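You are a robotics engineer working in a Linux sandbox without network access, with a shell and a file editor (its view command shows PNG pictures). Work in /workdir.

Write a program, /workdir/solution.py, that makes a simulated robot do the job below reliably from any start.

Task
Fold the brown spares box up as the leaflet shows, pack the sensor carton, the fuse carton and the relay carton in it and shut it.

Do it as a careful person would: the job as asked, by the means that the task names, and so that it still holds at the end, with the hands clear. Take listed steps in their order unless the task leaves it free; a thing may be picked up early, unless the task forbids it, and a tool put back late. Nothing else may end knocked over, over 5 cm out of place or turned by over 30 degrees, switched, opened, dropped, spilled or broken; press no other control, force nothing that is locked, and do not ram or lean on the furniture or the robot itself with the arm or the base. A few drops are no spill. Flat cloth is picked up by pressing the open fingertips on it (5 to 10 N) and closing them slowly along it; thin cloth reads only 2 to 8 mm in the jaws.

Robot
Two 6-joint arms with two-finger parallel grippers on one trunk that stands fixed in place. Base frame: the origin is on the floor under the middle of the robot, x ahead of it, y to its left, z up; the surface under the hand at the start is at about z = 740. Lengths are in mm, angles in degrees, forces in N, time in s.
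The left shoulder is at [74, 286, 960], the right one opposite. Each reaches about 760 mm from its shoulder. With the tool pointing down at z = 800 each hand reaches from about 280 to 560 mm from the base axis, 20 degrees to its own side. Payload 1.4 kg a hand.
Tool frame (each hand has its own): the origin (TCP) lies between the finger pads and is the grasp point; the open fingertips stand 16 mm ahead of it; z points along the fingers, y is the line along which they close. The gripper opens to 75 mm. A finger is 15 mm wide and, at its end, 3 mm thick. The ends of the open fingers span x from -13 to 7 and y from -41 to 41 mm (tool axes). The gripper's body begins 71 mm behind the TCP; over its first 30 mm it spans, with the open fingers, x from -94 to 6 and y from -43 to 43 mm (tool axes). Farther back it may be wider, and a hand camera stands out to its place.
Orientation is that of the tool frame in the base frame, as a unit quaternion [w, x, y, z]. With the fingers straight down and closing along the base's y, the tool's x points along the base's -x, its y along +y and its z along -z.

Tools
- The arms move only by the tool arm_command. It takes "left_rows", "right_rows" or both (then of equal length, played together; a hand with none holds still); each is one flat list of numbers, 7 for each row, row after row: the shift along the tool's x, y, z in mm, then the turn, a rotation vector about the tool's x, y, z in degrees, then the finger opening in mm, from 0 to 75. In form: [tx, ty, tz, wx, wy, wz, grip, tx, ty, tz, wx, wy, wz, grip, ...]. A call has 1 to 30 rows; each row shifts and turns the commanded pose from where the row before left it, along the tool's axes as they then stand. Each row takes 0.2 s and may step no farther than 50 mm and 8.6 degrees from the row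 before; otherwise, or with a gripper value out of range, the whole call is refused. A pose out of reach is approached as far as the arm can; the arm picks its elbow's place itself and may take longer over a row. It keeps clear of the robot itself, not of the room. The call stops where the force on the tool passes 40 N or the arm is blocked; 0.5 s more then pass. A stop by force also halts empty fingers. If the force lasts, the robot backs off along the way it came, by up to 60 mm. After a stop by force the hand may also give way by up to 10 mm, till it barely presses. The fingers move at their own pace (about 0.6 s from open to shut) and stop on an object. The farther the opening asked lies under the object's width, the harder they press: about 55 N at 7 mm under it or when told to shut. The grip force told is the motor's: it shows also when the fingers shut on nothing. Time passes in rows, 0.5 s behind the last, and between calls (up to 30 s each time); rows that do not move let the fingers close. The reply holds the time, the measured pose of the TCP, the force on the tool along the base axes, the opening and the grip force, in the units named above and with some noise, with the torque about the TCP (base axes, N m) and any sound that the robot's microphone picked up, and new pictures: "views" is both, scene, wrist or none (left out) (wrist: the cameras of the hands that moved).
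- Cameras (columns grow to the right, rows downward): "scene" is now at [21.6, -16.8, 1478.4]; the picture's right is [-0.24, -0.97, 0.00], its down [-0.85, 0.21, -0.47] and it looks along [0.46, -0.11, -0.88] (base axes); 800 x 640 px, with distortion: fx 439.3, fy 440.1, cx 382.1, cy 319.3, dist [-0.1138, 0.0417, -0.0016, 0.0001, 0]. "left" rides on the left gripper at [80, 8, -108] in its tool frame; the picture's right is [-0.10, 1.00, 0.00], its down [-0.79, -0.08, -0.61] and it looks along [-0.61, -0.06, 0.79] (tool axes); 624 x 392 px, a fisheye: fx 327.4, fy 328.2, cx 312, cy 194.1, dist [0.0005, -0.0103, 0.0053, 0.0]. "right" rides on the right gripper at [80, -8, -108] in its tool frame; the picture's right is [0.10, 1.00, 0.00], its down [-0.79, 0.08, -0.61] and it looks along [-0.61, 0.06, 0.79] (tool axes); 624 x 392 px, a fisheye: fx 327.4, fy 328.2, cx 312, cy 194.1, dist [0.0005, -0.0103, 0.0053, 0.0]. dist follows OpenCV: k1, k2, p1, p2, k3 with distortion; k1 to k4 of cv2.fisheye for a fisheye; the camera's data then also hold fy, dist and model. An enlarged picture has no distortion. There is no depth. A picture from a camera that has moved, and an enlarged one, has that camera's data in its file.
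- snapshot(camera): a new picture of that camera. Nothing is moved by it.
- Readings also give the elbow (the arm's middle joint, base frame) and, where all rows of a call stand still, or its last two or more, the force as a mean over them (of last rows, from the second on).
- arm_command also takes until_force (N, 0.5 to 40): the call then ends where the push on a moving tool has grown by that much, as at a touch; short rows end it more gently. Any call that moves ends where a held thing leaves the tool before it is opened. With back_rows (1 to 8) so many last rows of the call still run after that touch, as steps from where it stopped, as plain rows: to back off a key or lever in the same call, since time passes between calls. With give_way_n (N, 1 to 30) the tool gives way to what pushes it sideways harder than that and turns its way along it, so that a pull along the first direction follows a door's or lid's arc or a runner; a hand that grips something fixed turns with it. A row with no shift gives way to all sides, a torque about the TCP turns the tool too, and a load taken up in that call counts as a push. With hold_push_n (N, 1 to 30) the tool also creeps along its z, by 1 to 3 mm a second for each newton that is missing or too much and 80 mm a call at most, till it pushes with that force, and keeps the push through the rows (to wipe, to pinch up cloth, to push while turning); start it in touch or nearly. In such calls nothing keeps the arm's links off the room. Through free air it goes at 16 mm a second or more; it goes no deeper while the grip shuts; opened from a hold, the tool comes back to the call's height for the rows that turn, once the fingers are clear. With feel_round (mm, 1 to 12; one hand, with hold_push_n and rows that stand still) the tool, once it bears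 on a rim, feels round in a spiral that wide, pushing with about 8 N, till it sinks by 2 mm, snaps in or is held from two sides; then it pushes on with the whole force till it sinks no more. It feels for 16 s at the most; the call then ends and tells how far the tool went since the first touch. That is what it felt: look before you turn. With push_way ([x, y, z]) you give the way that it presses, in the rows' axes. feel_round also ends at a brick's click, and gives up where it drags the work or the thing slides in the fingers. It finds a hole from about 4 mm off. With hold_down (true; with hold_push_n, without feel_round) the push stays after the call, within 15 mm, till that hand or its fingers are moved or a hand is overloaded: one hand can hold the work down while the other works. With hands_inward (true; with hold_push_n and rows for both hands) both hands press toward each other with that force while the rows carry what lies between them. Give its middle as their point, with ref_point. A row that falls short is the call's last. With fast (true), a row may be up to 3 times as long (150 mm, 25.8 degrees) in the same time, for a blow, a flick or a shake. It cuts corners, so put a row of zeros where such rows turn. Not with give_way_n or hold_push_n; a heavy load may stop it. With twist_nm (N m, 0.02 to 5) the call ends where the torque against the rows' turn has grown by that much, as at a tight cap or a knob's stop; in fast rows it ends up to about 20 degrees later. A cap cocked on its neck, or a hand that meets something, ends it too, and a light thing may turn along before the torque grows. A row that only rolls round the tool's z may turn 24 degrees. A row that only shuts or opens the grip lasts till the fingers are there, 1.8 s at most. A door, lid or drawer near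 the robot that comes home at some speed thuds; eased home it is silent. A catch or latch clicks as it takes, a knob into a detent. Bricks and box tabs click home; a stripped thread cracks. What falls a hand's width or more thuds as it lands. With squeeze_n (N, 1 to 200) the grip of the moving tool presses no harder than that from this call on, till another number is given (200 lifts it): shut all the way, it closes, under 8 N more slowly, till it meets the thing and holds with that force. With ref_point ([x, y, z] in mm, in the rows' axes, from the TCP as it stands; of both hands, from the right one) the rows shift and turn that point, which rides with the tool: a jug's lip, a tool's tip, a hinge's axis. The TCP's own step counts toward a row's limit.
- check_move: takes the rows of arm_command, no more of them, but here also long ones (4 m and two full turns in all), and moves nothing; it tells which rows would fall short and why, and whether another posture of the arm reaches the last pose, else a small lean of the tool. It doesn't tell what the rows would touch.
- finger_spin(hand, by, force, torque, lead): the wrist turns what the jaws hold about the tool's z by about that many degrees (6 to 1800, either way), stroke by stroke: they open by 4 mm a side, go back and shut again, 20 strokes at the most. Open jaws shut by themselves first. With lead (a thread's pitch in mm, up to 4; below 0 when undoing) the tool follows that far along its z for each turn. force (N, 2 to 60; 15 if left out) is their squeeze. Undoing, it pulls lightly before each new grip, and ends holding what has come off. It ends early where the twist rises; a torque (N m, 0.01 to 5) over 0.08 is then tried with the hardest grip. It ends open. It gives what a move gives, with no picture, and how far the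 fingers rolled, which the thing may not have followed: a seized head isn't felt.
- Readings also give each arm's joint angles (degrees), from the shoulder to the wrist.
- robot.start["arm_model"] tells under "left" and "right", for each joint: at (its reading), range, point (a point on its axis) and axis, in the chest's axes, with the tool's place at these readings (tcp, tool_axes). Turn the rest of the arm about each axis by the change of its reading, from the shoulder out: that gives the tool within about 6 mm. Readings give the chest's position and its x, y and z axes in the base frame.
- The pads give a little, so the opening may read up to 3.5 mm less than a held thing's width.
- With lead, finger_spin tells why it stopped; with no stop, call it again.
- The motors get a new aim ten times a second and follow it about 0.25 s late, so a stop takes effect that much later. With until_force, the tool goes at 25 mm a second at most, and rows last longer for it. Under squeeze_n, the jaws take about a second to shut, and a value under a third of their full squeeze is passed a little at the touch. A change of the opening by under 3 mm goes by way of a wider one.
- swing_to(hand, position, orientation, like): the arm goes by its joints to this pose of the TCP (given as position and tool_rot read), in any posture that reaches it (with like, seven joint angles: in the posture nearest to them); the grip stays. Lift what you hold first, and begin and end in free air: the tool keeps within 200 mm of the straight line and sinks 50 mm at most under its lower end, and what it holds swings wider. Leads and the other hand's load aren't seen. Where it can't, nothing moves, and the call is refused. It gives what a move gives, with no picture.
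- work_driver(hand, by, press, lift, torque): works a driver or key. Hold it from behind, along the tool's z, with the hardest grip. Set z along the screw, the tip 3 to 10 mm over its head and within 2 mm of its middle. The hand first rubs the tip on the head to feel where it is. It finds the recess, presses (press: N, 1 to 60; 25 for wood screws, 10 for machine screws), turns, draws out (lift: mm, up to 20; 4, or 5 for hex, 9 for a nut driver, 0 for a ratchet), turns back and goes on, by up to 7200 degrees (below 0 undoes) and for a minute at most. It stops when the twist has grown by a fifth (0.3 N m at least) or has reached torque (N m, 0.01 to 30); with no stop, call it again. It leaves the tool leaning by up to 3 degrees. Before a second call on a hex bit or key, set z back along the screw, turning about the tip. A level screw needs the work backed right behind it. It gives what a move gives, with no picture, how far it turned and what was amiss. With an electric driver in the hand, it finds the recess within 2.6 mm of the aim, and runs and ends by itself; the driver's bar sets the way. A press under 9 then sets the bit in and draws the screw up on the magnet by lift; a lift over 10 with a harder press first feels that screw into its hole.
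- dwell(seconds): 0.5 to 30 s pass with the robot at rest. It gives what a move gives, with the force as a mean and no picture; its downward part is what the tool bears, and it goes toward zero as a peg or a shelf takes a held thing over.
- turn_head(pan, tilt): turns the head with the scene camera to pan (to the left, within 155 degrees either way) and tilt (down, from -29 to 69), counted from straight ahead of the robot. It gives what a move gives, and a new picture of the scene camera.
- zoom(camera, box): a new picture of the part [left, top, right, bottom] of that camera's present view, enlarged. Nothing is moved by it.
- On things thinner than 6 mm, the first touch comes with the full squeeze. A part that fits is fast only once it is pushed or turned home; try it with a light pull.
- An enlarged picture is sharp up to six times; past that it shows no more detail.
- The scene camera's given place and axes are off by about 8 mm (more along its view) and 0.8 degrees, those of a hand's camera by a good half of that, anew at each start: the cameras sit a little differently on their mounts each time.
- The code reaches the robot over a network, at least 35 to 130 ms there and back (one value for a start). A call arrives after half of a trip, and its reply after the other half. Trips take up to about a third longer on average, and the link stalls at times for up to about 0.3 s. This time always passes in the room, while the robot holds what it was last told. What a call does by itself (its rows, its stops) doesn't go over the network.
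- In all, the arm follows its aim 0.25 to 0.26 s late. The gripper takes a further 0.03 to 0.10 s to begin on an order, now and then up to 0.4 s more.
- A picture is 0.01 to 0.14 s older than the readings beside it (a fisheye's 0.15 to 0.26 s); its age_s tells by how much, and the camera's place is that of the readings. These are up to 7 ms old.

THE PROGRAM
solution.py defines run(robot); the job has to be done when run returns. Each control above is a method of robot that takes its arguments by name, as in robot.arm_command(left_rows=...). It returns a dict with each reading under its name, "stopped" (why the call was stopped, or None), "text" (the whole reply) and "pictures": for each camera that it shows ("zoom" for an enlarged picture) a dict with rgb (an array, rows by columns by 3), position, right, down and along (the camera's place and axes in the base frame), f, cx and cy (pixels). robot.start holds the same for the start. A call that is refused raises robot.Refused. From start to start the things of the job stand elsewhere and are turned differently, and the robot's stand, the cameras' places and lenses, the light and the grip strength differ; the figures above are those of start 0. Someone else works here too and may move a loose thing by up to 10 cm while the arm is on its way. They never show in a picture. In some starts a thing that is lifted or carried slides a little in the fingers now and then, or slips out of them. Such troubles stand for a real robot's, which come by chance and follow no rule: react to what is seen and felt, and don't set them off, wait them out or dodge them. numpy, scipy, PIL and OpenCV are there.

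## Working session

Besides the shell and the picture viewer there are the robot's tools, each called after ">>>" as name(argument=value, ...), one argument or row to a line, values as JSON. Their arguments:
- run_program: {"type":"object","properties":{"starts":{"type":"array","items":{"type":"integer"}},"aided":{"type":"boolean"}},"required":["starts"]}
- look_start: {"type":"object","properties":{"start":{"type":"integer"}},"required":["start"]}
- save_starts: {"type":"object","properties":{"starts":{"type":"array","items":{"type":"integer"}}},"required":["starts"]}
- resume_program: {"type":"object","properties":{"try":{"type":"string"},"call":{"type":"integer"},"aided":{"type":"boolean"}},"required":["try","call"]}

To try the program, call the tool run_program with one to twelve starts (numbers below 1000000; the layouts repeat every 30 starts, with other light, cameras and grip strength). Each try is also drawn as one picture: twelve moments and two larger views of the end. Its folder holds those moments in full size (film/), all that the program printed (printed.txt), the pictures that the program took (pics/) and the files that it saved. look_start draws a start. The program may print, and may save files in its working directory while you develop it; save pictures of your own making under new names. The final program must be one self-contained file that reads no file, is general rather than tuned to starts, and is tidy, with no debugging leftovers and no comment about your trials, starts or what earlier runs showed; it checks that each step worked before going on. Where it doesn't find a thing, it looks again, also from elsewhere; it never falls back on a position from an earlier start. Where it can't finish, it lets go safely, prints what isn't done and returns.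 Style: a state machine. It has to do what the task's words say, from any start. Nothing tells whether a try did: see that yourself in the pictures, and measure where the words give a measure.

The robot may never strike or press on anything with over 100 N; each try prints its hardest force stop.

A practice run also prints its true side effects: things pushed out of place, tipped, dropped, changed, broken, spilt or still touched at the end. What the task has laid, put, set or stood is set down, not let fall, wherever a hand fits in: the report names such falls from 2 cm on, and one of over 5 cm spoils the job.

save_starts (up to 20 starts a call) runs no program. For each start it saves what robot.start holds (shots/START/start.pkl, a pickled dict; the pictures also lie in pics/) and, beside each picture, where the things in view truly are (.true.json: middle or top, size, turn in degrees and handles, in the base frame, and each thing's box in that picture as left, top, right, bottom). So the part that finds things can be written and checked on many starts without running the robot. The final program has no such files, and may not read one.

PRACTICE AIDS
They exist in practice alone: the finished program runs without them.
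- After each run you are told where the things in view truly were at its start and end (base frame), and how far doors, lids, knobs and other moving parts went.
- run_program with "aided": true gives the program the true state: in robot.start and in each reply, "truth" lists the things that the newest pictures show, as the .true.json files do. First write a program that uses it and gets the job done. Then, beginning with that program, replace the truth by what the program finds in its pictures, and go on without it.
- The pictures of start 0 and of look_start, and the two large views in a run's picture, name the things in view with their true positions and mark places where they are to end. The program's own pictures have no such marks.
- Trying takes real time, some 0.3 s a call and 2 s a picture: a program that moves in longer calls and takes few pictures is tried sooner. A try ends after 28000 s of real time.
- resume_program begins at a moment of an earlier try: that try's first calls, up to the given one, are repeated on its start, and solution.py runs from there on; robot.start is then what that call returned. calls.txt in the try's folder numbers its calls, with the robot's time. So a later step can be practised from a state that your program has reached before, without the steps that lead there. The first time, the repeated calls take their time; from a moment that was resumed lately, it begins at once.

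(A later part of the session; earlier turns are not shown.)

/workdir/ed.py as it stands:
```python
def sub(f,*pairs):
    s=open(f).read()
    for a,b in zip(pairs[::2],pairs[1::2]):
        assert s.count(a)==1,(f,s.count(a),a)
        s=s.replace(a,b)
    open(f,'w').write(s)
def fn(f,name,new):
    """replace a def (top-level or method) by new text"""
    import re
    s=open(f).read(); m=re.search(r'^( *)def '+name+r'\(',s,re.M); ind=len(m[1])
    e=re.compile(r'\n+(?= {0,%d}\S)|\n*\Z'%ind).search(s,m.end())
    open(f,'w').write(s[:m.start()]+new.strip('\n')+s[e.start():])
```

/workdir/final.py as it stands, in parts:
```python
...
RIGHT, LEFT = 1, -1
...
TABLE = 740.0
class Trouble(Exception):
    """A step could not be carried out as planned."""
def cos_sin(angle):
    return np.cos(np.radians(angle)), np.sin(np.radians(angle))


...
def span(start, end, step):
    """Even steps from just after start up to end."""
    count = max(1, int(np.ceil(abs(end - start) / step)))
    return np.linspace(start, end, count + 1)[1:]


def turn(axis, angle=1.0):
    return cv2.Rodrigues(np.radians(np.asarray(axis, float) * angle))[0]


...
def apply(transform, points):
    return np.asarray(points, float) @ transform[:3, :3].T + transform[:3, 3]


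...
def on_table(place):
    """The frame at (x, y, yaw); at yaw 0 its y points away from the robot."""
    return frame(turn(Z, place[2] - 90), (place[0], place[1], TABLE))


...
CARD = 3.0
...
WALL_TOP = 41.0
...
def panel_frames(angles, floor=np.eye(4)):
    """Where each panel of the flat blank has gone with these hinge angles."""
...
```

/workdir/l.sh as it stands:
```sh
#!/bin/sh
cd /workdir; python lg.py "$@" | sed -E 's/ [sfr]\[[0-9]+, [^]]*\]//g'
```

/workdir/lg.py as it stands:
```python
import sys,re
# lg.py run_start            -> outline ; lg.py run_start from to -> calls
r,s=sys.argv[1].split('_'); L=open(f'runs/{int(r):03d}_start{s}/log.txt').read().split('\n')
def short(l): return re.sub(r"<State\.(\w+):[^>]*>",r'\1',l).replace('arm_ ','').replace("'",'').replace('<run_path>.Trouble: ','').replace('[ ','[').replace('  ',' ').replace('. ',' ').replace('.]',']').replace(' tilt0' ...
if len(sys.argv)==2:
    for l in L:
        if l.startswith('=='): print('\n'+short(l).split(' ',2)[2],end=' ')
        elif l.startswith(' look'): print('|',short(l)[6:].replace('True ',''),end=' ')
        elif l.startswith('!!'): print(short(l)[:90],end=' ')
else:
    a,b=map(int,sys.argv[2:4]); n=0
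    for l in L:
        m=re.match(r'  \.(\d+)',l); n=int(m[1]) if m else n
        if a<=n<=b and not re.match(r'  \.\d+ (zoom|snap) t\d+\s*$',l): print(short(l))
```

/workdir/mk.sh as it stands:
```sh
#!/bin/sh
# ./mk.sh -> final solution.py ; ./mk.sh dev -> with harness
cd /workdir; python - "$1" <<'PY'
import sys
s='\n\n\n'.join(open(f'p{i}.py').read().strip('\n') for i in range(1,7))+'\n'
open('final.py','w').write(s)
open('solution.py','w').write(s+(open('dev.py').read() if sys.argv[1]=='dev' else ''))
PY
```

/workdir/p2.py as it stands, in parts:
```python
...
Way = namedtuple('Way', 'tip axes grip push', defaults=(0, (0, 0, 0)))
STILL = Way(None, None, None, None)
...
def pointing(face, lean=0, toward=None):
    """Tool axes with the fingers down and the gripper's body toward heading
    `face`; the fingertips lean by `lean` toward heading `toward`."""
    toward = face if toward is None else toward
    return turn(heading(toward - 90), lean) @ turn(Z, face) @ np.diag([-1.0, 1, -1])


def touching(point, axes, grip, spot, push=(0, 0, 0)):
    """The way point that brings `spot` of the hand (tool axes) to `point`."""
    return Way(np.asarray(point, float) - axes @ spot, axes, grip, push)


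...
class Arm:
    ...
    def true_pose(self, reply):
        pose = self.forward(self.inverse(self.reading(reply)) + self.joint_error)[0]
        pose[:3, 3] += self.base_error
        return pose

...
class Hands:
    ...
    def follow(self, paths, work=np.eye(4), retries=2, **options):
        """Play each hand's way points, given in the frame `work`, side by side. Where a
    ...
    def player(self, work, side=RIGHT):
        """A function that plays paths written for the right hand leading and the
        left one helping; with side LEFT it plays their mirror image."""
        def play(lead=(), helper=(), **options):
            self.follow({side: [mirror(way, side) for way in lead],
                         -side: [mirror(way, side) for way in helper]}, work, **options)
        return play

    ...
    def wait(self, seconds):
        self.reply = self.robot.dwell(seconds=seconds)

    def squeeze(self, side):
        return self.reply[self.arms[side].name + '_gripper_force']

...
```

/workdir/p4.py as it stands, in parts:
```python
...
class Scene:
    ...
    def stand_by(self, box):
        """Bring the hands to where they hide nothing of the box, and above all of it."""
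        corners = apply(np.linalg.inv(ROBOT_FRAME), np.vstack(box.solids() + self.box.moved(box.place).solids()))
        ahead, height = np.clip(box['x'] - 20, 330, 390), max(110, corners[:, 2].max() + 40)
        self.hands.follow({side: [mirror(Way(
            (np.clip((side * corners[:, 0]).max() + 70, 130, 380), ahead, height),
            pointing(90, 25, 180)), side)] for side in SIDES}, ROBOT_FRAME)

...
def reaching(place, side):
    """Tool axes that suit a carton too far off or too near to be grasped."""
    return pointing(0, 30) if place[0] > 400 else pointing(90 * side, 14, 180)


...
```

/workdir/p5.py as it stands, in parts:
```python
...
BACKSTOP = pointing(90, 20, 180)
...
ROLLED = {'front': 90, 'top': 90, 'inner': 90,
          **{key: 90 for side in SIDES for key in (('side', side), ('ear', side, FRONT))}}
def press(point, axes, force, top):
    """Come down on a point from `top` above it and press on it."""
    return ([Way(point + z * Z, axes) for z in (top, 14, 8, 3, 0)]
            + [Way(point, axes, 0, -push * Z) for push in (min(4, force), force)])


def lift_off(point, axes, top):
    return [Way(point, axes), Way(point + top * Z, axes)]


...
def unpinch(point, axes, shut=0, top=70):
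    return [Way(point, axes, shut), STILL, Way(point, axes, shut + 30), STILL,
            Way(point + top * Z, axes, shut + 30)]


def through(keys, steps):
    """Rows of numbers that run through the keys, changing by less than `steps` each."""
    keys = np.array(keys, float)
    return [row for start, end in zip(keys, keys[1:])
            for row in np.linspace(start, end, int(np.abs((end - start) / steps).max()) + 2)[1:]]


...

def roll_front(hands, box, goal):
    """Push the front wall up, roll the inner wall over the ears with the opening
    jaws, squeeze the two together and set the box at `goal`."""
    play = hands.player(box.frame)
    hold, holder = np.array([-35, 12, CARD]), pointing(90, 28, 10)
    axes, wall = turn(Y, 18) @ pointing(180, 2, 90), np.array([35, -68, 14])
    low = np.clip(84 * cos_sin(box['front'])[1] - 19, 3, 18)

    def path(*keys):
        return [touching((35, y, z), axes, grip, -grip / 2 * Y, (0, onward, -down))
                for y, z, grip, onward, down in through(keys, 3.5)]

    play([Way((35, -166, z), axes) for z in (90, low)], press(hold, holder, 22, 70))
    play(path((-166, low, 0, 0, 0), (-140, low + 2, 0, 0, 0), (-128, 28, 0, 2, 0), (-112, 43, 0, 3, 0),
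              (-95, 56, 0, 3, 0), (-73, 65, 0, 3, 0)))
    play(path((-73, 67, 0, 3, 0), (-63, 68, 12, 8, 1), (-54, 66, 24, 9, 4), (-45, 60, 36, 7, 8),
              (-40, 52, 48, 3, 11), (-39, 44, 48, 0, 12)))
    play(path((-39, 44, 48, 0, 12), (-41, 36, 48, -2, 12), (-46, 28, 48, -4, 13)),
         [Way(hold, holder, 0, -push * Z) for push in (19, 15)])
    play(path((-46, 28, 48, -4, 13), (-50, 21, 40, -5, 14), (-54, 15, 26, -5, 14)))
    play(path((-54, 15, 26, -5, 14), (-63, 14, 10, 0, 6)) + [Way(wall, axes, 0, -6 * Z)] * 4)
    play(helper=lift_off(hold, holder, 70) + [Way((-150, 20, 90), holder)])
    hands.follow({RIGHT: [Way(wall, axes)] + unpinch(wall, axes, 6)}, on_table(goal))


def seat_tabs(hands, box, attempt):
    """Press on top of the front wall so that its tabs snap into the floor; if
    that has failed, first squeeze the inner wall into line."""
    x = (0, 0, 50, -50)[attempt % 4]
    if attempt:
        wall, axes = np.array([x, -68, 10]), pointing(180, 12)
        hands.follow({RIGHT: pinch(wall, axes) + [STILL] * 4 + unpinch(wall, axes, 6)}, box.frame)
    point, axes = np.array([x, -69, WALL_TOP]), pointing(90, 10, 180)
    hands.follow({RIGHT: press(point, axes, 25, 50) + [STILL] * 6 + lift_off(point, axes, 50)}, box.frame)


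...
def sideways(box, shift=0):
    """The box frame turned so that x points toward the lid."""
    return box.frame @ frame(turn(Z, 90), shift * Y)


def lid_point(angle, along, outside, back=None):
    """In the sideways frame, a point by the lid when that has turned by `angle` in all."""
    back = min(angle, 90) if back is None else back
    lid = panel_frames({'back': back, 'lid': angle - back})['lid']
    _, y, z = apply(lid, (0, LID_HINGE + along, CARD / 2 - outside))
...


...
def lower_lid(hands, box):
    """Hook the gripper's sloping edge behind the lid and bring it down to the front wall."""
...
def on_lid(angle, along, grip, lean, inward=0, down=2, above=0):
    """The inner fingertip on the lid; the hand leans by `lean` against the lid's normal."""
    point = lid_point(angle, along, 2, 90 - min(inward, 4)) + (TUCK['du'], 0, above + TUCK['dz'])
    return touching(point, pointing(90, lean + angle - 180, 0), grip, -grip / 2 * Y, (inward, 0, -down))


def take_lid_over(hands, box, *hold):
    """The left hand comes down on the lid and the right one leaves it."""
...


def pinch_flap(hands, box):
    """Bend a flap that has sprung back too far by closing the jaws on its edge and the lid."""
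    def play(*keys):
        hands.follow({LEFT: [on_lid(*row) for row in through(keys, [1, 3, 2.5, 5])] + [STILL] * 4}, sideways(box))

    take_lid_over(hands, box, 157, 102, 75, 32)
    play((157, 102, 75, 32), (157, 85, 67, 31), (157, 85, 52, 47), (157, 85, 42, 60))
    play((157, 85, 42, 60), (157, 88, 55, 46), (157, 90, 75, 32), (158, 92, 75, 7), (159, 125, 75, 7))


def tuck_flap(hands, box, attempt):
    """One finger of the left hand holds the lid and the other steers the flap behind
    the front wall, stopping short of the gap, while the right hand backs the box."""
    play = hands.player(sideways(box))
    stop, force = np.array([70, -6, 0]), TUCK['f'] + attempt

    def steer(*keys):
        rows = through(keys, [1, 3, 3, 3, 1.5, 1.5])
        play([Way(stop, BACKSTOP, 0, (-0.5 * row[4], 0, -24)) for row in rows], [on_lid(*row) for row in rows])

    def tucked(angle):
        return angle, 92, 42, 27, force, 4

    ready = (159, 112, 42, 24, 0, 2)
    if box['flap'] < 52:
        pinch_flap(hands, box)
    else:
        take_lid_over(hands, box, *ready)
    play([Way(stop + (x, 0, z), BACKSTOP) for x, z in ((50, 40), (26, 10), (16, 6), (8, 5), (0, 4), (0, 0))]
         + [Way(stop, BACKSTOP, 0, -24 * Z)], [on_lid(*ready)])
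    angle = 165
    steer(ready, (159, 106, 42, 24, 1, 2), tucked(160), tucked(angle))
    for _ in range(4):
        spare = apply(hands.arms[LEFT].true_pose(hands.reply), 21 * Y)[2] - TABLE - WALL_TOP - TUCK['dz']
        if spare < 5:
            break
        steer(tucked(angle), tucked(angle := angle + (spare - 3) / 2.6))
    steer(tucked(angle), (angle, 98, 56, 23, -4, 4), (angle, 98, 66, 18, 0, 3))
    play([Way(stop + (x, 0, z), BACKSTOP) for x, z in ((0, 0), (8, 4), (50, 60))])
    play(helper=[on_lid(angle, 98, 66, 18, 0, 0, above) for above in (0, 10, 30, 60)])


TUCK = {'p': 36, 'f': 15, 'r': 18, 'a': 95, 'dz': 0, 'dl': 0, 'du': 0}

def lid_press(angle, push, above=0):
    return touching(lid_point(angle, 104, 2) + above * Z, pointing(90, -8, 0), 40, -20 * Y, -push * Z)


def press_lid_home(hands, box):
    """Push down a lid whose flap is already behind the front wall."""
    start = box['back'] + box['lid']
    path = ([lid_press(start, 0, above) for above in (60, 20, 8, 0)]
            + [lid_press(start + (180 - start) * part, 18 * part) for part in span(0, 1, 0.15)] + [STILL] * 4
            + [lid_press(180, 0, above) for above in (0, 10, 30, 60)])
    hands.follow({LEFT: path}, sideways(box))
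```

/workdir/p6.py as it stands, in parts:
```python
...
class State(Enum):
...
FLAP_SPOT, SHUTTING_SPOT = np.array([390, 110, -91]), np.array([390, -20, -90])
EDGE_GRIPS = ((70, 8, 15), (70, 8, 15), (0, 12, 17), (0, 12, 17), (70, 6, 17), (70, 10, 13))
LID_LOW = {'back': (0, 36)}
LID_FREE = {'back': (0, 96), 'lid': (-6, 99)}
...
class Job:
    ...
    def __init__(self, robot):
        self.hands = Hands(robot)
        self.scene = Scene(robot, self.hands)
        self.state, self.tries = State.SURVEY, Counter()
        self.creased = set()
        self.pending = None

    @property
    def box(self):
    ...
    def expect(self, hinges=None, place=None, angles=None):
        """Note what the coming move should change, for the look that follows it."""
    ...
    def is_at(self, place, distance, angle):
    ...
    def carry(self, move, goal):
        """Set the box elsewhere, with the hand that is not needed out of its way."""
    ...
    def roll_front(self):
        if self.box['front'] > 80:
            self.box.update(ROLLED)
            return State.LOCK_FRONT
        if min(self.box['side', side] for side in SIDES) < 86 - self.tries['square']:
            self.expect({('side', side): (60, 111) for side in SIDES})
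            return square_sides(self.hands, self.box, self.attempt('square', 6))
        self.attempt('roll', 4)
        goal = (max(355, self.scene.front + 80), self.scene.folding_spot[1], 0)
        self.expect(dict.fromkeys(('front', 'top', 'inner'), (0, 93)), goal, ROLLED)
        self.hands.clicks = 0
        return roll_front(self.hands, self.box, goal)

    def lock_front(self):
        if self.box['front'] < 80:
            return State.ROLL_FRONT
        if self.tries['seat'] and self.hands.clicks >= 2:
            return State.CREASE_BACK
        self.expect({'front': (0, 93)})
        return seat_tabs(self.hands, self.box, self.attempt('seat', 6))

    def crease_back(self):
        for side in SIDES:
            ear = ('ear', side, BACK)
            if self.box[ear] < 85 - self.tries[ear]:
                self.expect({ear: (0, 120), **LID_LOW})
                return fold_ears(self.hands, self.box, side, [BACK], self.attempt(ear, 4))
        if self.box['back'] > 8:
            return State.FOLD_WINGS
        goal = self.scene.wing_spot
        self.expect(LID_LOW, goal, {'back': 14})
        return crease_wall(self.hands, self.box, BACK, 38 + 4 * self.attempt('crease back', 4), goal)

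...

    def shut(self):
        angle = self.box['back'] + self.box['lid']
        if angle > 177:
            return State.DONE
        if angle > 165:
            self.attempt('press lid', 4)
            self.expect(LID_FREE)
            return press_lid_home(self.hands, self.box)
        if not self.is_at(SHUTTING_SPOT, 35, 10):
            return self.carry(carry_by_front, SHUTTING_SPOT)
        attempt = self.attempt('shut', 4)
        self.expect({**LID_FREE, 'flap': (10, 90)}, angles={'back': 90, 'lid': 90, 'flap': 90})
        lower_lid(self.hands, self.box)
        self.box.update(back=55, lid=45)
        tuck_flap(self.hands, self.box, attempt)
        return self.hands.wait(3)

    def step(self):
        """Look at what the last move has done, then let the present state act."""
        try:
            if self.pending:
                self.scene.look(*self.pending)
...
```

```bash
cd /workdir && for s in 32 39 40 33 41; do echo "# $s"; python lg.py 86_$s | grep -A30 "^flap 0" | grep -v "^(pack\|^(carry" | cut -c1-150; echo; done; for s in 33 41; do n=$(grep "== SHUT shut 0" runs/086_start$s/log.txt | sed 's/.*ck//'); echo "# $s"; ./l.sh 86_$s $((n+2)) 400 | cut -c1-190; done
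```

```text
# 32
flap 0 t496 ck155 | 0.98 [391 115 -90] [16 1 1] BW=13/13 LF=52/50 
overfold flap 0 t521 ck163 | 0.98 [391 115 -90] [16 1 1] BW=13/13 LF=62/61 
raise lid 0 t538 ck172 | 0.98 [390 114 -90] [16 0 1] BW=45/45 L=4/4 
shut 0 t669 ck216 | 0.99 [388  6 -86] [18 0 0] BW=88/86 L=84/85 LF=86/89 
press lid 0 t719 ck230 | 0.98 [387  6 -86] [17 0 0] BW=89/87 L=90/96 

# 39
flap 0 t463 ck142 | 0.97 [391 104 -90] [4 2 0] BW=14/14 LF=46/46 
overfold flap 0 t487 ck150 | 0.97 [391 104 -90] [4 2 -0] BW=15/14 LF=62/65 
raise lid 0 t505 ck159 | 0.97 [390 104 -90] [4 2 0] BW=45/45 L=5/5 
shut 0 t632 ck201 | 0.99 [387  0 -87] [5 1 0] BW=86/86 L=84/84 LF=86/89 
press lid 0 t681 ck215 | 0.98 [386  1 -87] [4 2 0] BW=86/87 L=93/96 

# 40
flap 0 t548 ck169 | 0.98 [392 105 -90] [-0 -4 -1] BW=13/14 LF=48/46 
overfold flap 0 t573 ck177 | 0.98 [392 106 -90] [-0 -4 -1] BW=13/14 LF=65/66 
raise lid 0 t590 ck186 | 0.98 [392 104 -90] [-2 -4 -1] BW=44/45 L=6/5 
shut 0 t718 ck228 | 0.98 [384  7 -89] [-1 -4 -1] BW=86/86 L=84/84 LF=86/89 
press lid 0 t767 ck242 | 0.98 [384  7 -88] [-2 -4 -0] BW=88/87 L=90/96 

# 33
flap 0 t481 ck152 | 0.98 [392 104 -90] [13 -2 0] BW=13/14 LF=50/46 
overfold flap 0 t505 ck160 | 0.98 [392 104 -90] [13 -1 0] BW=13/14 LF=59/57 
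raise lid 0 t523 ck169 | 0.97 [392 104 -90] [13 -2 0] BW=42/44 L=5/1 
shut 0 t650 ck211 | 0.98 [393 -27 -86] [14 -2 -0] BW=90/86 L=87/90 LF=85/88 

# 41
flap 0 t490 ck148 | 0.98 [393 112 -90] [-5 6 1] BW=13/14 LF=47/46 
overfold flap 0 t514 ck156 | 0.98 [392 112 -90] [-6 6 1] BW=14/14 LF=63/64 
raise lid 0 t532 ck165 | 0.98 [392 110 -90] [-6 4 1] BW=45/45 L=3/3 
shut 0 t659 ck207 | 0.99 [389  9 -87] [-3 5 1] BW=87/86 L=84/85 LF=86/89 
press lid 0 t708 ck221 | 0.98 [388 10 -87] [-4 6 1] BW=88/87 L=90/96 

# 33
 look True 0.98 [392 -27 -87] [14 -1 0] BW=39/43
== SHUT shut 0 t650 ck211
 .214 t657 r[-1 239 152] e[-1 2 0] F[-4 -1 1] g0/43 l[1 -79 -2] e[1 -3 -2] F[3 -5 18] g0/40 
 .215 t664 r[1 24 116] e[1 7 48] F[0 2 2] g0/43 l[1 -79 -2] e[1 -3 -2] F[4 -5 17] g0/40 BW=91 L=32 box[379 -21 -86]
 .216 t669 r[3 17 71] e[3 -1 3] F[1 0 5] g0/43 l[1 -78 -2] e[1 -2 -2] F[3 -6 19] g0/40 RBE=90 L=59 LBE=90 box[379 -22 -86]
 .217 t674 r[4 17 66] e[4 0 -2] F[1 -1 2] g0/44 l[2 -53 82] e[2 1 2] F[0 0 3] g42/0 L=67 box[379 -23 -86]
 .218 t676 r[5 138 71] e[-1 -2 1] F[-1 -1 -3] g0/43 l[2 -53 82] e[2 1 1] F[-1 -1 3] g42/0 
 .219 t679 r[7 74 -2] e[1 4 -2] F[1 3 22] g0/43 l[2 -53 81] e[2 1 1] F[0 0 3] g42/1 
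 .220 t683 r[7 72 -2] e[1 2 -2] F[0 7 23] g0/43 l[4 -34 59] e[4 1 -2] F[-6 -3 1] g43/4 BW=85 L=85 LF=89 box[379 -27 -86]
 .221 t685 r[7 72 -2] e[1 2 -2] F[1 8 23] g0/43 l[4 -35 48] e[4 1 -5] F[-7 -3 -1] g43/3 L=89
 .222 t689 r[7 74 -2] e[1 4 -2] F[1 3 22] g0/43 l[2 -61 52] e[2 -3 -4] F[6 -5 0] g66/0 box[379 -25 -86]
 .223 t691 r[2 121 61] e[-4 1 1] F[1 0 -2] g0/44 l[2 -60 52] e[2 -3 -4] F[5 -4 0] g66/0 
 .224 t693 l[-1 -56 114] e[-1 2 -2] F[0 -1 -2] g66/0 
 .225 dwel t696 
 .226 t698 r[25 171 216] e[-4 2 1] F[1 0 -2] g0/43 l[10 -158 214] e[-2 0 -2] F[1 0 -3] g0/44 
 look True 0.98 [393 -27 -86] [14 -2 -0] BW=90/86 L=87/90 LF=85/88

# 41
 look True 0.98 [392 -23 -86] [-4 5 0] BW=43/43
== SHUT shut 0 t659 ck207
 .210 t666 r[-1 230 156] e[-1 -1 -1] F[-6 -1 1] g0/38 l[3 -76 -3] e[3 0 -3] F[2 -3 18] g0/42 
 .211 t673 r[3 26 112] e[3 9 44] F[-4 -1 2] g0/38 l[3 -76 -3] e[3 0 -3] F[1 -4 18] g0/42 BW=91 L=34 box[395 -25 -87]
 .212 t678 r[2 15 69] e[2 -2 1] F[0 0 5] g0/37 l[3 -76 -3] e[3 0 -3] F[2 -4 18] g0/42 RBE=90 L=61 LBE=90 box[396 -25 -87]
 .213 t683 r[5 15 65] e[5 -2 -3] F[-1 0 2] g0/38 l[2 -54 82] e[2 -1 2] F[-1 0 4] g42/0 L=68 box[396 -26 -87]
 .214 t685 r[6 136 70] e[0 -4 0] F[1 1 -3] g0/37 l[1 -54 81] e[1 -1 1] F[0 0 4] g42/0 
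 .215 t688 r[6 72 -4] e[0 2 -4] F[-2 1 21] g0/37 l[1 -54 81] e[1 0 0] F[-1 -1 4] g42/0 box[396 -25 -87]
 .216 t692 r[6 70 -4] e[0 0 -4] F[1 8 22] g0/37 l[1 -28 64] e[1 7 3] F[-5 -2 2] g42/3 BW=85 L=80 LF=114 box[395 -26 -86]
 .217 t694 r[6 70 -4] e[0 0 -4] F[1 7 23] g0/36 l[1 -30 51] e[1 7 1] F[-7 -3 1] g42/3 L=86
 .218 t699 r[6 72 -4] e[0 2 -4] F[-2 3 22] g0/37 l[1 -59 49] e[1 -2 -4] F[3 -2 2] g66/0 LF=89 box[392  4 -88]
 .219 t701 r[1 121 58] e[-5 1 -2] F[0 0 -3] g0/37 l[2 -59 49] e[2 -2 -4] F[3 -3 3] g66/0 
 .220 t703 l[-3 -57 110] e[-3 1 -2] F[-1 0 -3] g66/0 
 .221 dwel t706 
 .222 t708 r[23 170 212] e[-7 1 -2] F[0 0 -2] g0/37 l[8 -156 213] e[-3 -2 -1] F[1 -1 -3] g0/42 
 look True 0.99 [389  9 -87] [-3 5 1] BW=87/86 L=84/85 LF=86/89
== SHUT press lid 0 t708 ck221
 .224 t716 l[-2 -52 102] e[-2 1 -2] F[1 -1 -2] g40/0 BW=87 L=96 LF=84
 .225 t718 r[32 150 110] e[4 1 0] F[0 0 1] g0/37 l[12 -155 106] e[0 -5 -4] F[-5 0 -1] g0/42 
 look True 0.98 [388 10 -87] [-4 6 1] BW=88/87 L=90/96
```

```bash
cd /workdir && cat > /tmp/e.py <<'E'
from ed import *
fn('p5.py','roll_front','''
def behind_inner_wall(front, bend, push, gap=0):
    """A key of the roll: the fingertip bears on an inner wall that is bent over by `bend`."""
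    inner = panel_frames({'front': front, 'top': 0.7 * bend, 'inner': 0.3 * bend})['inner']
    cos, sin = cos_sin(front + bend)
    return *apply(inner, (0, -140, -2 - gap))[1:], 48, push * sin, -push * cos


def roll_front(hands, box, goal):
    """Push the front wall up, roll the inner wall over the ears with the opening
    jaws, squeeze the two together and set the box at `goal`."""
    play = hands.player(box.frame)
    hold, holder = np.array([-35, 12, CARD]), pointing(90, 28, 10)
    axes, wall = turn(Y, 18) @ pointing(180, 2, 90), np.array([35, -68, 14])
    front, bend = box['front'], box['top'] + box['inner']

    def path(*keys):
        return [touching((35, y, z), axes, grip, -grip / 2 * Y, (0, onward, -down))
                for y, z, grip, onward, down in through(keys, 3.5)]

    def begin(*keys):
        first, *rest = path(keys[0], *keys)
        play([first._replace(tip=(*first.tip[:2], 90)), first], press(hold, holder, 22, 70))
        play(rest)

    if bend < 40:
        low, level = np.clip(84 * cos_sin(front)[1] - 19, 3, 18), (-39, 44, 48, 0, 12)
        begin((-166, low, 0, 0, 0), (-140, low + 2, 0, 0, 0), (-128, 28, 0, 2, 0), (-112, 43, 0, 3, 0),
              (-95, 56, 0, 3, 0), (-73, 66, 0, 3, 0))
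        sag = np.clip(67 - hands.height(RIGHT), 0, 7) * SAG[0]
        play(path((-73, 67 + sag, 0, 3, 0), (-63, 68 + sag, 12, 8, 1), (-54, 66 + sag, 24, 9, 4),
                  (-45, 60 + sag, 36, 7, 8), (-40, 52 + sag, 48, 3, 11), level))
    else:
        level = behind_inner_wall(86, 115, 11)
        begin(behind_inner_wall(front, bend, 0, 16), behind_inner_wall(front, bend, 2),
              behind_inner_wall(max(front, 50), bend + 4, 3), behind_inner_wall(78, bend + 10, 6), level)
    down = (-54, 15, 26, -5, 14)
    for _ in range(3):
        play(path(level, (-41, 36, 48, -2, 12), (-46, 28, 48, -4, 13), (-50, 21, 40, -5, 14), down),
             [Way(hold, holder, 0, -push * Z) for push in (19, 15)])
        if hands.height(RIGHT) < 20:
            break
        level = (-45, 42, 48, -2, 9)
        play(path(down, (-60, 24, 14, -3, 6), (-56, 38, 30, -1, 2), level))
    else:
        raise Trouble('the inner wall is caught on the ears')
    play(path(down, (-63, 14, 10, 0, 6)) + [Way(wall, axes, 0, -6 * Z)] * 4)
    play(helper=lift_off(hold, holder, 70) + [Way((-150, 20, 90), holder)])
    hands.follow({RIGHT: [Way(wall, axes)] + unpinch(wall, axes, 6)}, on_table(goal))


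SAG = [1]
''')
sub('p2.py','''    def squeeze(self, side):''','''    def height(self, side, spot=(0, 0, 0)):
        """How far above the table a spot of the hand (tool axes) has come to rest."""
        return apply(self.arms[side].true_pose(self.reply), spot)[2] - TABLE

    def squeeze(self, side):''')
sub('p5.py',''' + (TUCK['du'], 0, above + TUCK['dz'])''',' + above * Z')
fn('p5.py','pinch_flap','''
def pinch_flap(hands, box):
    """Bend a flap that has sprung back too far by closing the jaws on its edge and the lid."""
    def play(*keys):
        hands.follow({LEFT: [on_lid(*row) for row in through(keys, [1, 3, 2.5, 5])] + [STILL] * 4}, sideways(box))

    take_lid_over(hands, box, 157, 102, 75, 32)
    play((157, 102, 75, 32), (157, 85, 67, 31), (157, 85, 52, 47), (157, 85, 42, 60))
    play((157, 85, 42, 60), (157, 88, 55, 46), (157, 90, 75, 32), (158, 92, 75, 7))
    hands.follow({LEFT: [on_lid(158, 92, 75, 7, 0, 0, above) for above in span(0, 130, 12)]}, sideways(box))
''')
fn('p5.py','tuck_flap','''
def tuck_flap(hands, box, attempt):
    """One finger of the left hand holds the lid and the other steers the flap behind
    the front wall, stopping short of the gap, while the right hand backs the box."""
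    play = hands.player(sideways(box))
    stop, ready, angle = np.array([70, -6, 0]), (159, 112, 42, 24, 0, 2), 165

    def steer(*keys):
        rows = through(keys, [1, 3, 3, 3, 1.5, 1.5])
        play([Way(stop, BACKSTOP, 0, (-0.5 * row[4], 0, -24)) for row in rows], [on_lid(*row) for row in rows])

    def tucked(angle):
        return angle, 92, 42, 27, 15 + attempt, 4

    take_lid_over(hands, box, *ready)
    play([Way(stop + (x, 0, z), BACKSTOP) for x, z in ((50, 40), (26, 10), (16, 6), (8, 5), (0, 4), (0, 0))]
         + [Way(stop, BACKSTOP, 0, -24 * Z)])
    steer(ready, (159, 106, 42, 24, 1, 2), tucked(160), tucked(angle))
    for _ in range(4):
        spare = hands.height(LEFT, 21 * Y) - WALL_TOP
        if not 5 < spare < 30:
            break
        steer(tucked(angle), tucked(angle := angle + (spare - 3) / 2.6))
    steer(tucked(angle), (angle, 98, 56, 23, -4, 4), (angle, 98, 66, 18, 0, 3))
    play([Way(stop + (x, 0, z), BACKSTOP) for x, z in ((0, 0), (8, 4), (50, 60))])
    play(helper=[on_lid(angle, 98, 66, 18, 0, 0, above) for above in (0, 10, 30, 60, 150)])
''')
s=open('p5.py').read(); s=s[:s.index("TUCK = {")]+'''def press_lid_home(hands, box):
    """Push down a lid whose flap is already behind the front wall, until it lies level."""
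    def finger(angle, above=0):
        return touching(lid_point(angle, 104, 2) + above * Z, pointing(90, -8, 0), 40, -20 * Y, -Z)

    start, angle = min(box['back'] + box['lid'], 176), 177
    hands.follow({LEFT: [finger(start, above) for above in (60, 20, 8, 0)]}, sideways(box))
    for _ in range(5):
        hands.follow({LEFT: [finger(step) for step in span(start, angle, 1.5)] + [STILL]}, sideways(box))
        spare = hands.height(LEFT, -20 * Y) - WALL_TOP
        if spare < 0.5:
            break
        start, angle = angle, angle + min(spare + 1, 8) / 1.8
    hands.follow({LEFT: [finger(angle, above) for above in (10, 30, 70)]}, sideways(box))
    return spare < 3
'''
open('p5.py','w').write(s)
fn('p6.py','shut','''
    def shut(self):
        angle = self.box['back'] + self.box['lid']
        if self.lid_pressed and angle > 174:
            return State.DONE
        self.lid_pressed = False
        if not self.is_at(SHUTTING_SPOT, *((100, 25) if angle > 163 else (35, 10))):
            return self.carry(carry_by_front, SHUTTING_SPOT)
        if angle > 163:
            self.attempt('press lid', 5)
            self.expect(LID_FREE, angles={'back': 87, 'lid': 93})
            self.lid_pressed = press_lid_home(self.hands, self.box)
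            return self.hands.wait(4)
        attempt = self.attempt('shut', 6)
        self.expect({**LID_FREE, 'flap': (10, 90)}, angles={'back': 87, 'lid': 86, 'flap': 88})
        lower_lid(self.hands, self.box)
        self.box.update(back=55, lid=45)
        if self.box['flap'] < 52 and attempt % 2:
            return pinch_flap(self.hands, self.box)
        return tuck_flap(self.hands, self.box, attempt)
''')
sub('p6.py',"        self.pending = None\n\n    @property","        self.lid_pressed = False\n        self.pending = None\n\n    @property",
"""        self.attempt('roll', 4)
""","""        if not self.is_at(self.scene.folding_spot + [12, 0, 0], 28, 12):
            return self.carry(carry_by_side, self.scene.folding_spot + [4, 0, 0])
        self.attempt('roll', 5)
""")
sub('p4.py',"pointing(90 * side, 14, 180)","pointing(80 * side, 24, 180)")
E
PYTHONPATH=. python /tmp/e.py && sed -i 's/(-95, 56, 0, 3, 0), (-73, 66, 0, 3, 0))/(-95, 56, 0, 3, 0), (-73, 65, 0, 3, 0))/' p5.py && ./mk.sh dev && timeout 500 python dry2.py full 4 14 2>&1 | tail -12; echo '{"stop":["CREASE_BACK"],"tmax":1100,"resume":"/workdir/runs/086_start54/ck_93.pkl","patch":"SAG[0]=0","watch":{"ROLL_FRONT":"scene"},"ck":0}' > cfg.json
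```

```text
# 14CLEAR 3.4;  PULL s[210 111  67]>[285 197] PULL f[ 212 -181  -63]>[ 302 -252] s[285 197  67]>[360 330] f[ 302 -252  -63]>[ 440 -350] r[ 322 -339   40]>[ 340 -425]PLACE 96.2; CALIBRATE 108.8; CREASE_SIDES 115.8; RAISE_SIDES 155.0; FOLD_EARS 209.0; CREASE_FRONT 283.4; ROLL_FRONT 306.0;    t326 roll_front hands 24
LOCK_FRONT 337.2; CREASE_BACK 346.2;    t400 crease_wall xmin 173 lean right 12
   t402 stand_by xmin 166
FOLD_WINGS 401.8; FOLD_FLAP 480.4;    t485 carry_by_side xmin 170
   t491 carry_by_side xmin 177
RAISE_BACK 532.2; PACK 554.6;  s[360 330   0]>[385  57] f[ 440 -350    0]>[385  -2] r[ 340 -425    0]>[385 -59]SHUT 627.2; DONE 699.6;  t 699.6
```

>>> resume_program(
  try="086_start54",
  call=93,
  aided=true,
)

```text
start 54: the program ran to its end; ended at 432 s after 54 calls; force stops 1, the hardest at 40 N; side effects: none; picture: runs/089_start54/film.png
truly, at the start (base frame, mm): brown spares box middle [450.0, 46.0, 741.0], turned -85.0 degrees; sensor carton middle [472.0, 306.0, 752.0], turned -164.0 degrees; brown spares box inside top [452.0, 46.0, 743.0], turned -85.0 degrees; fuse carton middle [414.0, -258.0, 750.0], turned -25.0 degrees; relay carton middle [582.0, -165.0, 753.0], turned -21.0 degrees; brown spares box left front ear middle [348.0, 158.0, 741.0], turned to 0.0 degrees (shut 90.0, open 0.0); brown spares box inner wall middle [316.0, 35.0, 741.0], turned to 0.0 degrees (shut 90.0, open 0.0); brown spares box wall top middle [337.0, 36.0, 741.0], turned to -0.0 degrees (shut 90.0, open 0.0); brown spares box front wall middle [360.0, 38.0, 741.0], turned to -0.0 degrees (shut 90.0, open 0.0); brown spares box left side middle [440.0, 167.0, 741.0], turned to 0.0 degrees (shut 90.0, open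 0.0); brown spares box right front ear middle [369.0, -82.0, 741.0], turned to 0.0 degrees (shut 90.0, open 0.0); brown spares box right side middle [461.0, -74.0, 741.0], turned to 0.0 degrees (shut 90.0, open 0.0); brown spares box left back ear middle [529.0, 174.0, 741.0], turned to 0.0 degrees (shut 90.0, open 0.0); brown spares box back wall middle [541.0, 54.0, 741.0], turned to -0.0 degrees (shut 90.0, open 0.0); brown spares box right back ear middle [550.0, -66.0, 741.0], turned to 0.0 degrees (shut 90.0, open 0.0); brown spares box left lid wing middle [619.0, 173.0, 741.0], turned to 0.0 degrees (shut 90.0, open 0.0)
truly, at the end (base frame, mm): brown spares box middle [332.0, -289.0, 760.0], turned -179.0 degrees; sensor carton middle [354.0, 325.0, 752.0], turned -90.0 degrees; brown spares box inside top [332.0, -290.0, 762.0], turned -179.0 degrees; fuse carton middle [354.0, -349.0, 750.0], turned -90.0 degrees; relay carton middle [402.0, -405.0, 753.0], turned -106.0 degrees; brown spares box right back ear middle [253.0, -357.0, 777.0], turned to 88.0 degrees (shut 90.0, open 0.0); brown spares box right side middle [231.0, -289.0, 773.0], turned to 91.9 degrees (shut 90.0, open 0.0); brown spares box back wall middle [333.0, -379.0, 765.0], turned to -1.2 degrees (shut 90.0, open 0.0); brown spares box inner wall middle [329.0, -208.0, 801.0], turned to 69.1 degrees (shut 90.0, open 0.0); brown spares box right front ear middle [254.0, -220.0, 770.0], turned to 88.1 degrees (shut 90.0, open 0.0); brown spares box left back ear middle [411.0, -356.0, 787.0], turned to 87.5 degrees (shut 90.0, open 0.0); brown spares box right lid wing middle [223.0, -468.0, 759.0], turned to 1.2 degrees (shut 90.0, open 0.0); brown spares box wall top middle [330.0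, -192.0, 789.0], turned to 33.7 degrees (shut 90.0, open 0.0); brown spares box lid middle [334.0, -465.0, 766.0], turned to -1.3 degrees (shut 90.0, open 0.0); brown spares box front wall middle [331.0, -205.0, 771.0], turned to 51.8 degrees (shut 90.0, open 0.0); brown spares box left side middle [432.0, -287.0, 786.0], turned to 91.8 degrees (shut 90.0, open 0.0)
truly, parts that move: brown spares box left front ear turns from 90 (shut) to 0 (open) degrees: 0 at the start, -73.9 to 157.3 on the way, 88.1 at the end; brown spares box inner wall turns from 90 (shut) to 0 (open) degrees: 0 at the start, 0 to 121.8 on the way, 69.1 at the end; brown spares box wall top turns from 90 (shut) to 0 (open) degrees: -0 at the start, -0 to 98.4 on the way, 33.7 at the end; brown spares box front wall turns from 90 (shut) to 0 (open) degrees: -0 at the start, -0.1 to 91.6 on the way, 51.8 at the end; brown spares box left side turns from 90 (shut) to 0 (open) degrees: 0 at the start, 0 to 159.1 on the way, 91.8 at the end; brown spares box right front ear turns from 90 (shut) to 0 (open) degrees: 0 at the start, -75.3 to 152.9 on the way, 88.1 at the end; brown spares box right side turns from 90 (shut) to 0 (open) degrees: 0 at the start, -0.1 to 159.5 on the way, 91.9 at the end; brown spares box left back ear turns from 90 (shut) to 0 (open) degrees: 0 at the start, -73.9 to 157.9 on the way, 87.5 at the end
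Trouble while raising the front wall and rolling it over the ears: the box does not look as it should
Trouble while raising the front wall and rolling it over the ears: the box does not look as it should
Trouble while raising the front wall and rolling it over the ears: the box does not look as it should
Trouble while raising the front wall and rolling it over the ears: the box does not look as it should
Trouble while raising the front wall and rolling it over the ears: the box does not look as it should
Trouble while raising the front wall and rolling it over the ears: the box does not look as it should
Trouble while raising the front wall and rolling it over the ears: the box does not look as it should
Not done: raising the front wall and rolling it over the ears; locking the tabs; creasing the back wall; folding the lid's wings; folding the lid's flap; raising the back wall and the lid; packing the cartons; shutting the lid
ROLL_FRONT t432 {'clear': 3, '(trouble, <State.ROLL_FRONT: raising the front wall and rolling it over the ears>)': 7}
```

```bash
cd /workdir && ./l.sh 89_54 95 130 | cut -c1-190
```

```text
 look True 0.97 [413  4  2] [-3 -2 -1] RS=90/90 LS=91/91
== ROLL_FRONT roll 0 t315 ck93
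 .96 t321 r[35 -167 14] e[0 -1 -4] F[-1 1 2] g0/45 l[-37 9 -1] e[-2 -3 -4] F[-4 1 25] g0/0 
 .97 t328 r[35 -75 62] e[0 -2 -3] F[4 -7 0] g0/45 l[-37 9 -1] e[-2 -3 -4] F[-4 1 24] g0/0 LFE=89 RFE=89 FW=84 WT=8 IW=6
 .98 t332 r[37 -72 39] e[2 -9 -4] F[1 -1 17] g48/0 l[-35 10 -1] e[0 -2 -4] F[-4 1 23] g0/0 LFE=108 RFE=108 FW=92 WT=84 IW=10 box[418  5  4]
 .99 t336 r[36 -64 29] e[1 3 15] F[4 -7 29] g26/0 l[-35 11 0] e[0 -1 -3] F[-4 0 18] g0/0 RFE=106 WT=90 IW=13
 .100 t339 r[34 -69 37] e[0 0 -4] F[0 1 4] g48/0 l[-35 11 0] e[0 -1 -3] F[-4 0 18] g0/0 LFE=90 RFE=90 WT=93 IW=6
 .101 t343 r[33 -62 3] e[-2 5 -12] F[0 0 4] g26/3 l[-33 10 4] e[2 -2 1] F[-2 -1 3] g0/0 !stopped in row 13 (right hand): the held thing left the tool; the commanded pose is now the measured 
 .102 t344 r[33 -66 3] e[-1 1 -12] F[-2 3 6] g26/3 l[-34 10 1] e[1 -2 -2] F[-3 -4 13] g0/0 
 .103 t346 r[35 -70 5] e[0 -2 -9] F[-6 5 0] g9/60 l[-34 9 1] e[1 -3 -2] F[-3 -3 14] g0/0 WT=71 IW=109 box[414  3  2]
 .104 t349 r[35 -71 5] e[0 -3 -9] F[-3 4 1] g8/60 l[-149 21 86] e[1 1 -4] F[1 6 -1] g0/0 WT=73 box[414  3  3] tilt2
 .105 t352 r[32 -126 82] e[-3 2 -2] F[1 0 -2] g36/5 FW=75 WT=58 IW=69 box[346 -3 -1] tilt12
 .106 t356 r[205 -76 109] e[6 8 -1] F[0 -5 1] g8/40 l[-196 -74 107] e[0 -2 -3] F[1 4 -1] g0/0 FW=91 IW=122 BW=14 L=8 box[380 -257 -78] tilt28
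 .107 zoom t356
 look False -1.00 [413  4  2] [33 261 80] FW=29/91 WT=0/57 IW=0/122
 .108 t360 r[344 -185 202] e[0 -1 2] F[-1 2 -2] g75/0 l[-347 -164 203] e[-1 -2 3] F[2 0 -2] g74/0 FW=52 WT=34 IW=69 BW=-1 L=-1 box[333 -289 -90] tilt5
 .109 snap t360 box[332 -289 -89] tilt6
 .110 zoom t360 box[332 -289 -89] tilt5
 look False -1.00 [413  4  2] [81 293 91] FW=29/52 WT=0/34 IW=0/69
!! TROUBLE the box does not look as it should
 .111 t364 r[344 -186 221] e[1 -3 1] F[0 3 2] g75/0 l[-348 -164 222] e[-1 -2 2] F[0 3 2] g74/0 
== ROLL_FRONT (trouble, ROLL_FRONT) 0 t364 ck105
 .112 t367 r[202 -88 106] e[4 -4 -4] F[1 -4 -1] g0/46 l[-199 -74 109] e[-4 -2 -1] F[0 -5 0] g0/46 
 look False -1.00 [413  4  2] [81 293 91] FW=29/52 WT=0/34 IW=0/69
 .114 t371 r[344 -184 202] e[1 0 2] F[0 2 -3] g75/0 l[-345 -164 200] e[1 -2 0] F[1 2 -2] g75/0 
 look False -1.00 [413  4  2] [81 293 91] FW=29/52 WT=0/34 IW=0/69
!! TROUBLE the box does not look as it should
 .117 t375 r[346 -186 223] e[3 -2 3] F[-1 2 2] g75/0 l[-346 -164 221] e[0 -2 1] F[1 3 1] g75/0 
== ROLL_FRONT (trouble, ROLL_FRONT) 1 t375 ck111
 .118 t378 r[202 -92 107] e[3 -8 -3] F[0 -4 -1] g0/46 l[-198 -76 108] e[-2 -4 -2] F[-2 -5 0] g0/46 
 look False -1.00 [413  4  2] [81 293 91] FW=29/52 WT=0/34 IW=0/69
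 .120 t382 r[345 -184 202] e[1 0 2] F[-1 -2 -2] g75/0 l[-344 -162 202] e[2 1 2] F[1 0 -3] g75/0 
 look False -1.00 [413  4  2] [81 293 91] FW=29/52 WT=0/34 IW=0/69
!! TROUBLE the box does not look as it should
 .123 t387 r[347 -184 224] e[4 0 4] F[-1 2 1] g75/0 l[-346 -164 223] e[0 -1 3] F[1 4 1] g75/0 
== ROLL_FRONT (trouble, ROLL_FRONT) 2 t387 ck117
 .124 t389 r[203 -88 107] e[4 -4 -3] F[0 -4 -1] g0/44 l[-198 -74 108] e[-3 -2 -2] F[-1 -4 0] g0/46 
 look False -1.00 [413  4  2] [81 293 91] FW=29/52 WT=0/34 IW=0/69
 .126 t393 r[347 -183 201] e[3 1 1] F[-1 -1 -2] g75/0 l[-345 -161 202] e[1 1 2] F[1 0 -2] g74/0 
 look False -1.00 [413  4  2] [81 293 91] FW=29/52 WT=0/34 IW=0/69
!! TROUBLE the box does not look as it should
 .129 t398 r[349 -184 221] e[5 0 1] F[-1 3 1] g75/0 l[-348 -164 221] e[-2 -1 1] F[1 3 1] g74/0 
== ROLL_FRONT (trouble, ROLL_FRONT) 3 t398 ck123
 .130 t400 r[201 -87 109] e[2 -3 -1] F[0 -4 -1] g0/43 l[-197 -71 108] e[-2 1 -2] F[-2 -5 0] g0/40 
```

```bash
cd /workdir && for s in 32 39 40 33 41; do n=$(grep "== LOCK_FRONT seat 0" runs/086_start$s/log.txt | sed 's/.*ck//'); echo "# $s"; ./l.sh 86_$s $((n-2)) $((n+4)) | grep -v "^==\|look" | cut -c1-170; done; ./l.sh 86_40 123 130; ls runs/089_start54/pics | head -20
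```

```text
# 32
 .99 t327 r[30 -117 85] e[-5 5 1] F[1 0 -3] g36/0 IW=102 WT=76 box[330 -8  0]
 .100 t331 r[200 -79 109] e[2 -3 -1] F[-1 -5 -1] g0/45 l[-198 -69 111] e[-2 -1 1] F[1 5 -1] g0/42 
 .102 t338 r[-7 -62 95] e[-7 7 4] F[1 2 -1] g0/45 !heard: click, click IW=90 WT=89
 .103 t341 r[197 -18 109] e[0 -1 -1] F[0 -5 -1] g0/44 l[-200 -16 111] e[-3 1 1] F[-1 5 -1] g0/42 
 .105 t345 r[134 60 79] e[-1 0 -1] F[1 -5 0] g0/44 l[-38 17 1] e[-3 -3 -2] F[-2 1 22] g0/42 box[330 -7  0]
# 39
 .97 t324 r[38 -118 86] e[-5 5 2] F[1 0 -3] g36/0 IW=103 WT=75 box[344 -6 -2]
 .98 t328 r[205 -69 109] e[2 1 -1] F[1 -4 0] g0/46 l[-189 -85 109] e[1 -1 -1] F[0 4 0] g0/41 
 .100 t336 r[-6 -62 94] e[-6 7 3] F[1 -1 0] g0/45 !heard: click, click IW=88 WT=91
 .101 t338 r[205 -10 110] e[1 4 0] F[-1 -4 -2] g0/45 l[-193 -24 109] e[-1 0 -1] F[-1 6 0] g0/41 
 .103 t345 r[105 -4 15] e[3 -4 -3] F[0 2 3] g2/59 l[-16 86 0] e[-1 -5 -3] F[-5 -2 27] g0/42 box[346 -10 -2]
# 40
 .118 t387 r[33 -121 84] e[-6 4 0] F[1 1 -2] g36/0 IW=108 box[356 -3  0]
 .119 t391 r[199 -72 108] e[0 0 -2] F[0 -5 0] g0/41 l[-196 -87 110] e[-1 -1 0] F[0 5 -1] g0/41 
 .121 t399 r[-7 -64 90] e[-7 5 -1] F[0 1 -1] g0/41 box[355 -3  0]
 .122 t401 r[200 -14 109] e[-1 2 -1] F[0 -4 0] g0/40 l[-195 -22 110] e[-1 2 0] F[-1 4 -2] g0/41 
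 .124 t409 r[-1 -68 6] e[-1 0 -74] F[1 0 2] g36/0 WT=74 IW=105 box[357 -3  0]
# 33
 .107 t342 r[30 -123 87] e[-5 7 3] F[2 1 -1] g36/0 WT=76 IW=103 box[335 -26  0]
 .108 t346 r[198 -79 110] e[3 1 0] F[-1 -4 1] g0/46 l[-200 -85 110] e[-1 0 0] F[1 4 -2] g0/43 
 .110 t354 r[-5 -61 92] e[-5 8 1] F[1 1 -2] g0/45 !heard: click, click WT=92 IW=87
 .111 t356 r[200 -17 110] e[2 1 0] F[-1 -5 -1] g0/45 l[-197 -18 110] e[-1 2 0] F[-2 4 -1] g0/43 
 .113 t363 r[105 -5 16] e[4 -5 -2] F[1 2 3] g2/59 l[-18 87 0] e[-3 -4 -3] F[-6 -4 28] g0/43 box[338 -32 -1]
# 41
 .103 t350 r[35 -122 84] e[-5 5 0] F[1 1 -2] g36/0 IW=104 FW=90 box[351 -12 -1]
 .104 t354 r[203 -76 108] e[3 -2 -2] F[0 -5 0] g0/43 l[-194 -85 109] e[0 1 -1] F[1 5 -1] g0/39 
 .106 t361 r[-7 -66 92] e[-7 3 1] F[0 0 -1] g0/42 !heard: click, click IW=89 WT=90
 .107 t364 r[200 -17 108] e[2 1 -2] F[0 -6 0] g0/42 l[-196 -17 109] e[0 3 -1] F[-2 5 0] g0/40 
 .109 t370 r[103 -4 17] e[2 -4 -1] F[-1 2 4] g2/55 l[-16 88 0] e[-1 -3 -3] F[-4 -3 28] g0/39 RS=90 box[352 -14 -1]
 look True 0.98 [354 -6 -1] [-2 -3 -1] FW=91/90
== LOCK_FRONT seat 1 t401 ck121
 .124 t409 r[-1 -68 6] e[-1 0 -74] F[1 0 2] g36/0 WT=74 IW=105 box[357 -3  0]
 .125 t410 r[-5 -63 78] e[-5 5 -2] F[1 0 -3] g36/0 
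 .126 t417 r[0 -72 38] e[0 -3 -53] F[3 -1 26] g0/41 !heard: click, click FW=89 WT=90 IW=89
 .127 t419 r[-9 -61 94] e[-9 8 3] F[1 1 -2] g0/40 box[357 -2  0]
 .128 t422 r[201 -16 109] e[-1 1 -1] F[0 -4 0] g0/40 l[-194 -23 110] e[0 1 0] F[0 3 -2] g0/41 
 look True 0.98 [355 -6 -1] [-2 -4 -1] FW=89/89
== CREASE_BACK crease back 0 t422 ck129
 .130 t428 r[103 -3 14] e[2 -3 -4] F[2 0 3] g2/53 l[-15 85 0] e[0 -6 -3] F[-4 -2 28] g0/41 box[358 -7  0]
127_scene.json
127_scene.png
128_zoom.json
128_zoom.png
129_scene.json
129_scene.png
130_scene.json
130_scene.png
131_scene.json
131_scene.png
132_scene.json
132_scene.png
133_scene.json
133_scene.png
134_scene.json
134_scene.png
135_scene.json
135_scene.png
136_scene.json
136_scene.png
```

```bash
cd /workdir && cat > /tmp/e.py <<'E'
from ed import *
sub('p5.py','''def roll_front(hands, box, goal):
    """Push the front wall up, roll the inner wall over the ears with the opening
    jaws, squeeze the two together and set the box at `goal`."""''','''def roll_front(hands, box):
    """Push the front wall up, roll the inner wall over the ears with the opening jaws,
    squeeze the two together, and let go only when the other hand presses on their top."""''',
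'''    play(helper=lift_off(hold, holder, 70) + [Way((-150, 20, 90), holder)])
    hands.follow({RIGHT: [Way(wall, axes)] + unpinch(wall, axes, 6)}, on_table(goal))
''','''    top = np.array([-62, -66, WALL_TOP])
    play(helper=lift_off(hold, holder, 70) + press(top, holder, 22, 35))
    play([Way(wall, axes, grip) for grip in (0, 9, 14, 20, 26, 26, 26)] + [Way(wall + 80 * Z, axes, 26)])
    play(helper=lift_off(top, holder, 50))
''',"np.array([x, -69, WALL_TOP])","np.array([x, -66 + 2 * (attempt % 3), WALL_TOP])",
"    if attempt:\n        wall, axes = np.array([x, -68, 10])","    if attempt > 1:\n        wall, axes = np.array([x, -68, 10])",
"    x = (0, 0, 50, -50)[attempt % 4]\n","    x = (40, 0, 0, -40)[attempt % 4]\n")
sub('p6.py','''        goal = (max(355, self.scene.front + 80), self.scene.folding_spot[1], 0)
        self.expect(dict.fromkeys(('front', 'top', 'inner'), (0, 93)), goal, ROLLED)
''','''        self.expect(dict.fromkeys(('front', 'top', 'inner'), (0, 93)), angles=ROLLED)
''',"roll_front(self.hands, self.box, goal)","roll_front(self.hands, self.box)",
"if self.tries['seat'] and self.hands.clicks >= 2:","if self.hands.clicks >= 2:",
"self.expect({'front': (0, 93)})","self.expect(FRONT_FREE)",
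"self.expect(dict.fromkeys(('front', 'top', 'inner'), (0, 93)), angles=ROLLED)","self.expect(FRONT_FREE, angles=ROLLED)",
"LID_LOW = ","FRONT_FREE = dict.fromkeys(('front', 'top', 'inner'), (0, 93))\nLID_LOW = ",
'''    def crease_back(self):
''','''    def crease_back(self):
        spot = np.array([max(345, self.scene.front + 80), self.scene.folding_spot[1], 0])
        if self.box['x'] > spot[0] + 25:
            return self.carry(carry_by_side, spot)
''')
sub('p4.py',"pointing(90, 25, 180)), side)]","pointing(90, 25, 180), None), side)]")
E
PYTHONPATH=. python /tmp/e.py && ./mk.sh dev && timeout 500 python dry2.py full 4 14 2>&1 | tail -12
```

```text
# 14CLEAR 3.4;  PULL s[210 111  67]>[285 197] PULL f[ 212 -181  -63]>[ 302 -252] s[285 197  67]>[360 330] f[ 302 -252  -63]>[ 440 -350] r[ 322 -339   40]>[ 340 -425]PLACE 96.2; CALIBRATE 108.8; CREASE_SIDES 115.8; RAISE_SIDES 155.0; FOLD_EARS 209.0; CREASE_FRONT 283.4; ROLL_FRONT 306.0;    t326 roll_front hands 24
   t332 roll_front hands 21
LOCK_FRONT 340.6; CREASE_BACK 340.6;    t403 crease_wall xmin 167 lean right 12
   t405 stand_by xmin 166
FOLD_WINGS 405.2; FOLD_FLAP 483.8;    t489 carry_by_side xmin 170
   t494 carry_by_side xmin 177
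RAISE_BACK 535.6; PACK 558.0;  s[360 330   0]>[385  57] f[ 440 -350    0]>[385  -2] r[ 340 -425    0]>[385 -59]SHUT 630.6; DONE 703.0;  t 703.0
```

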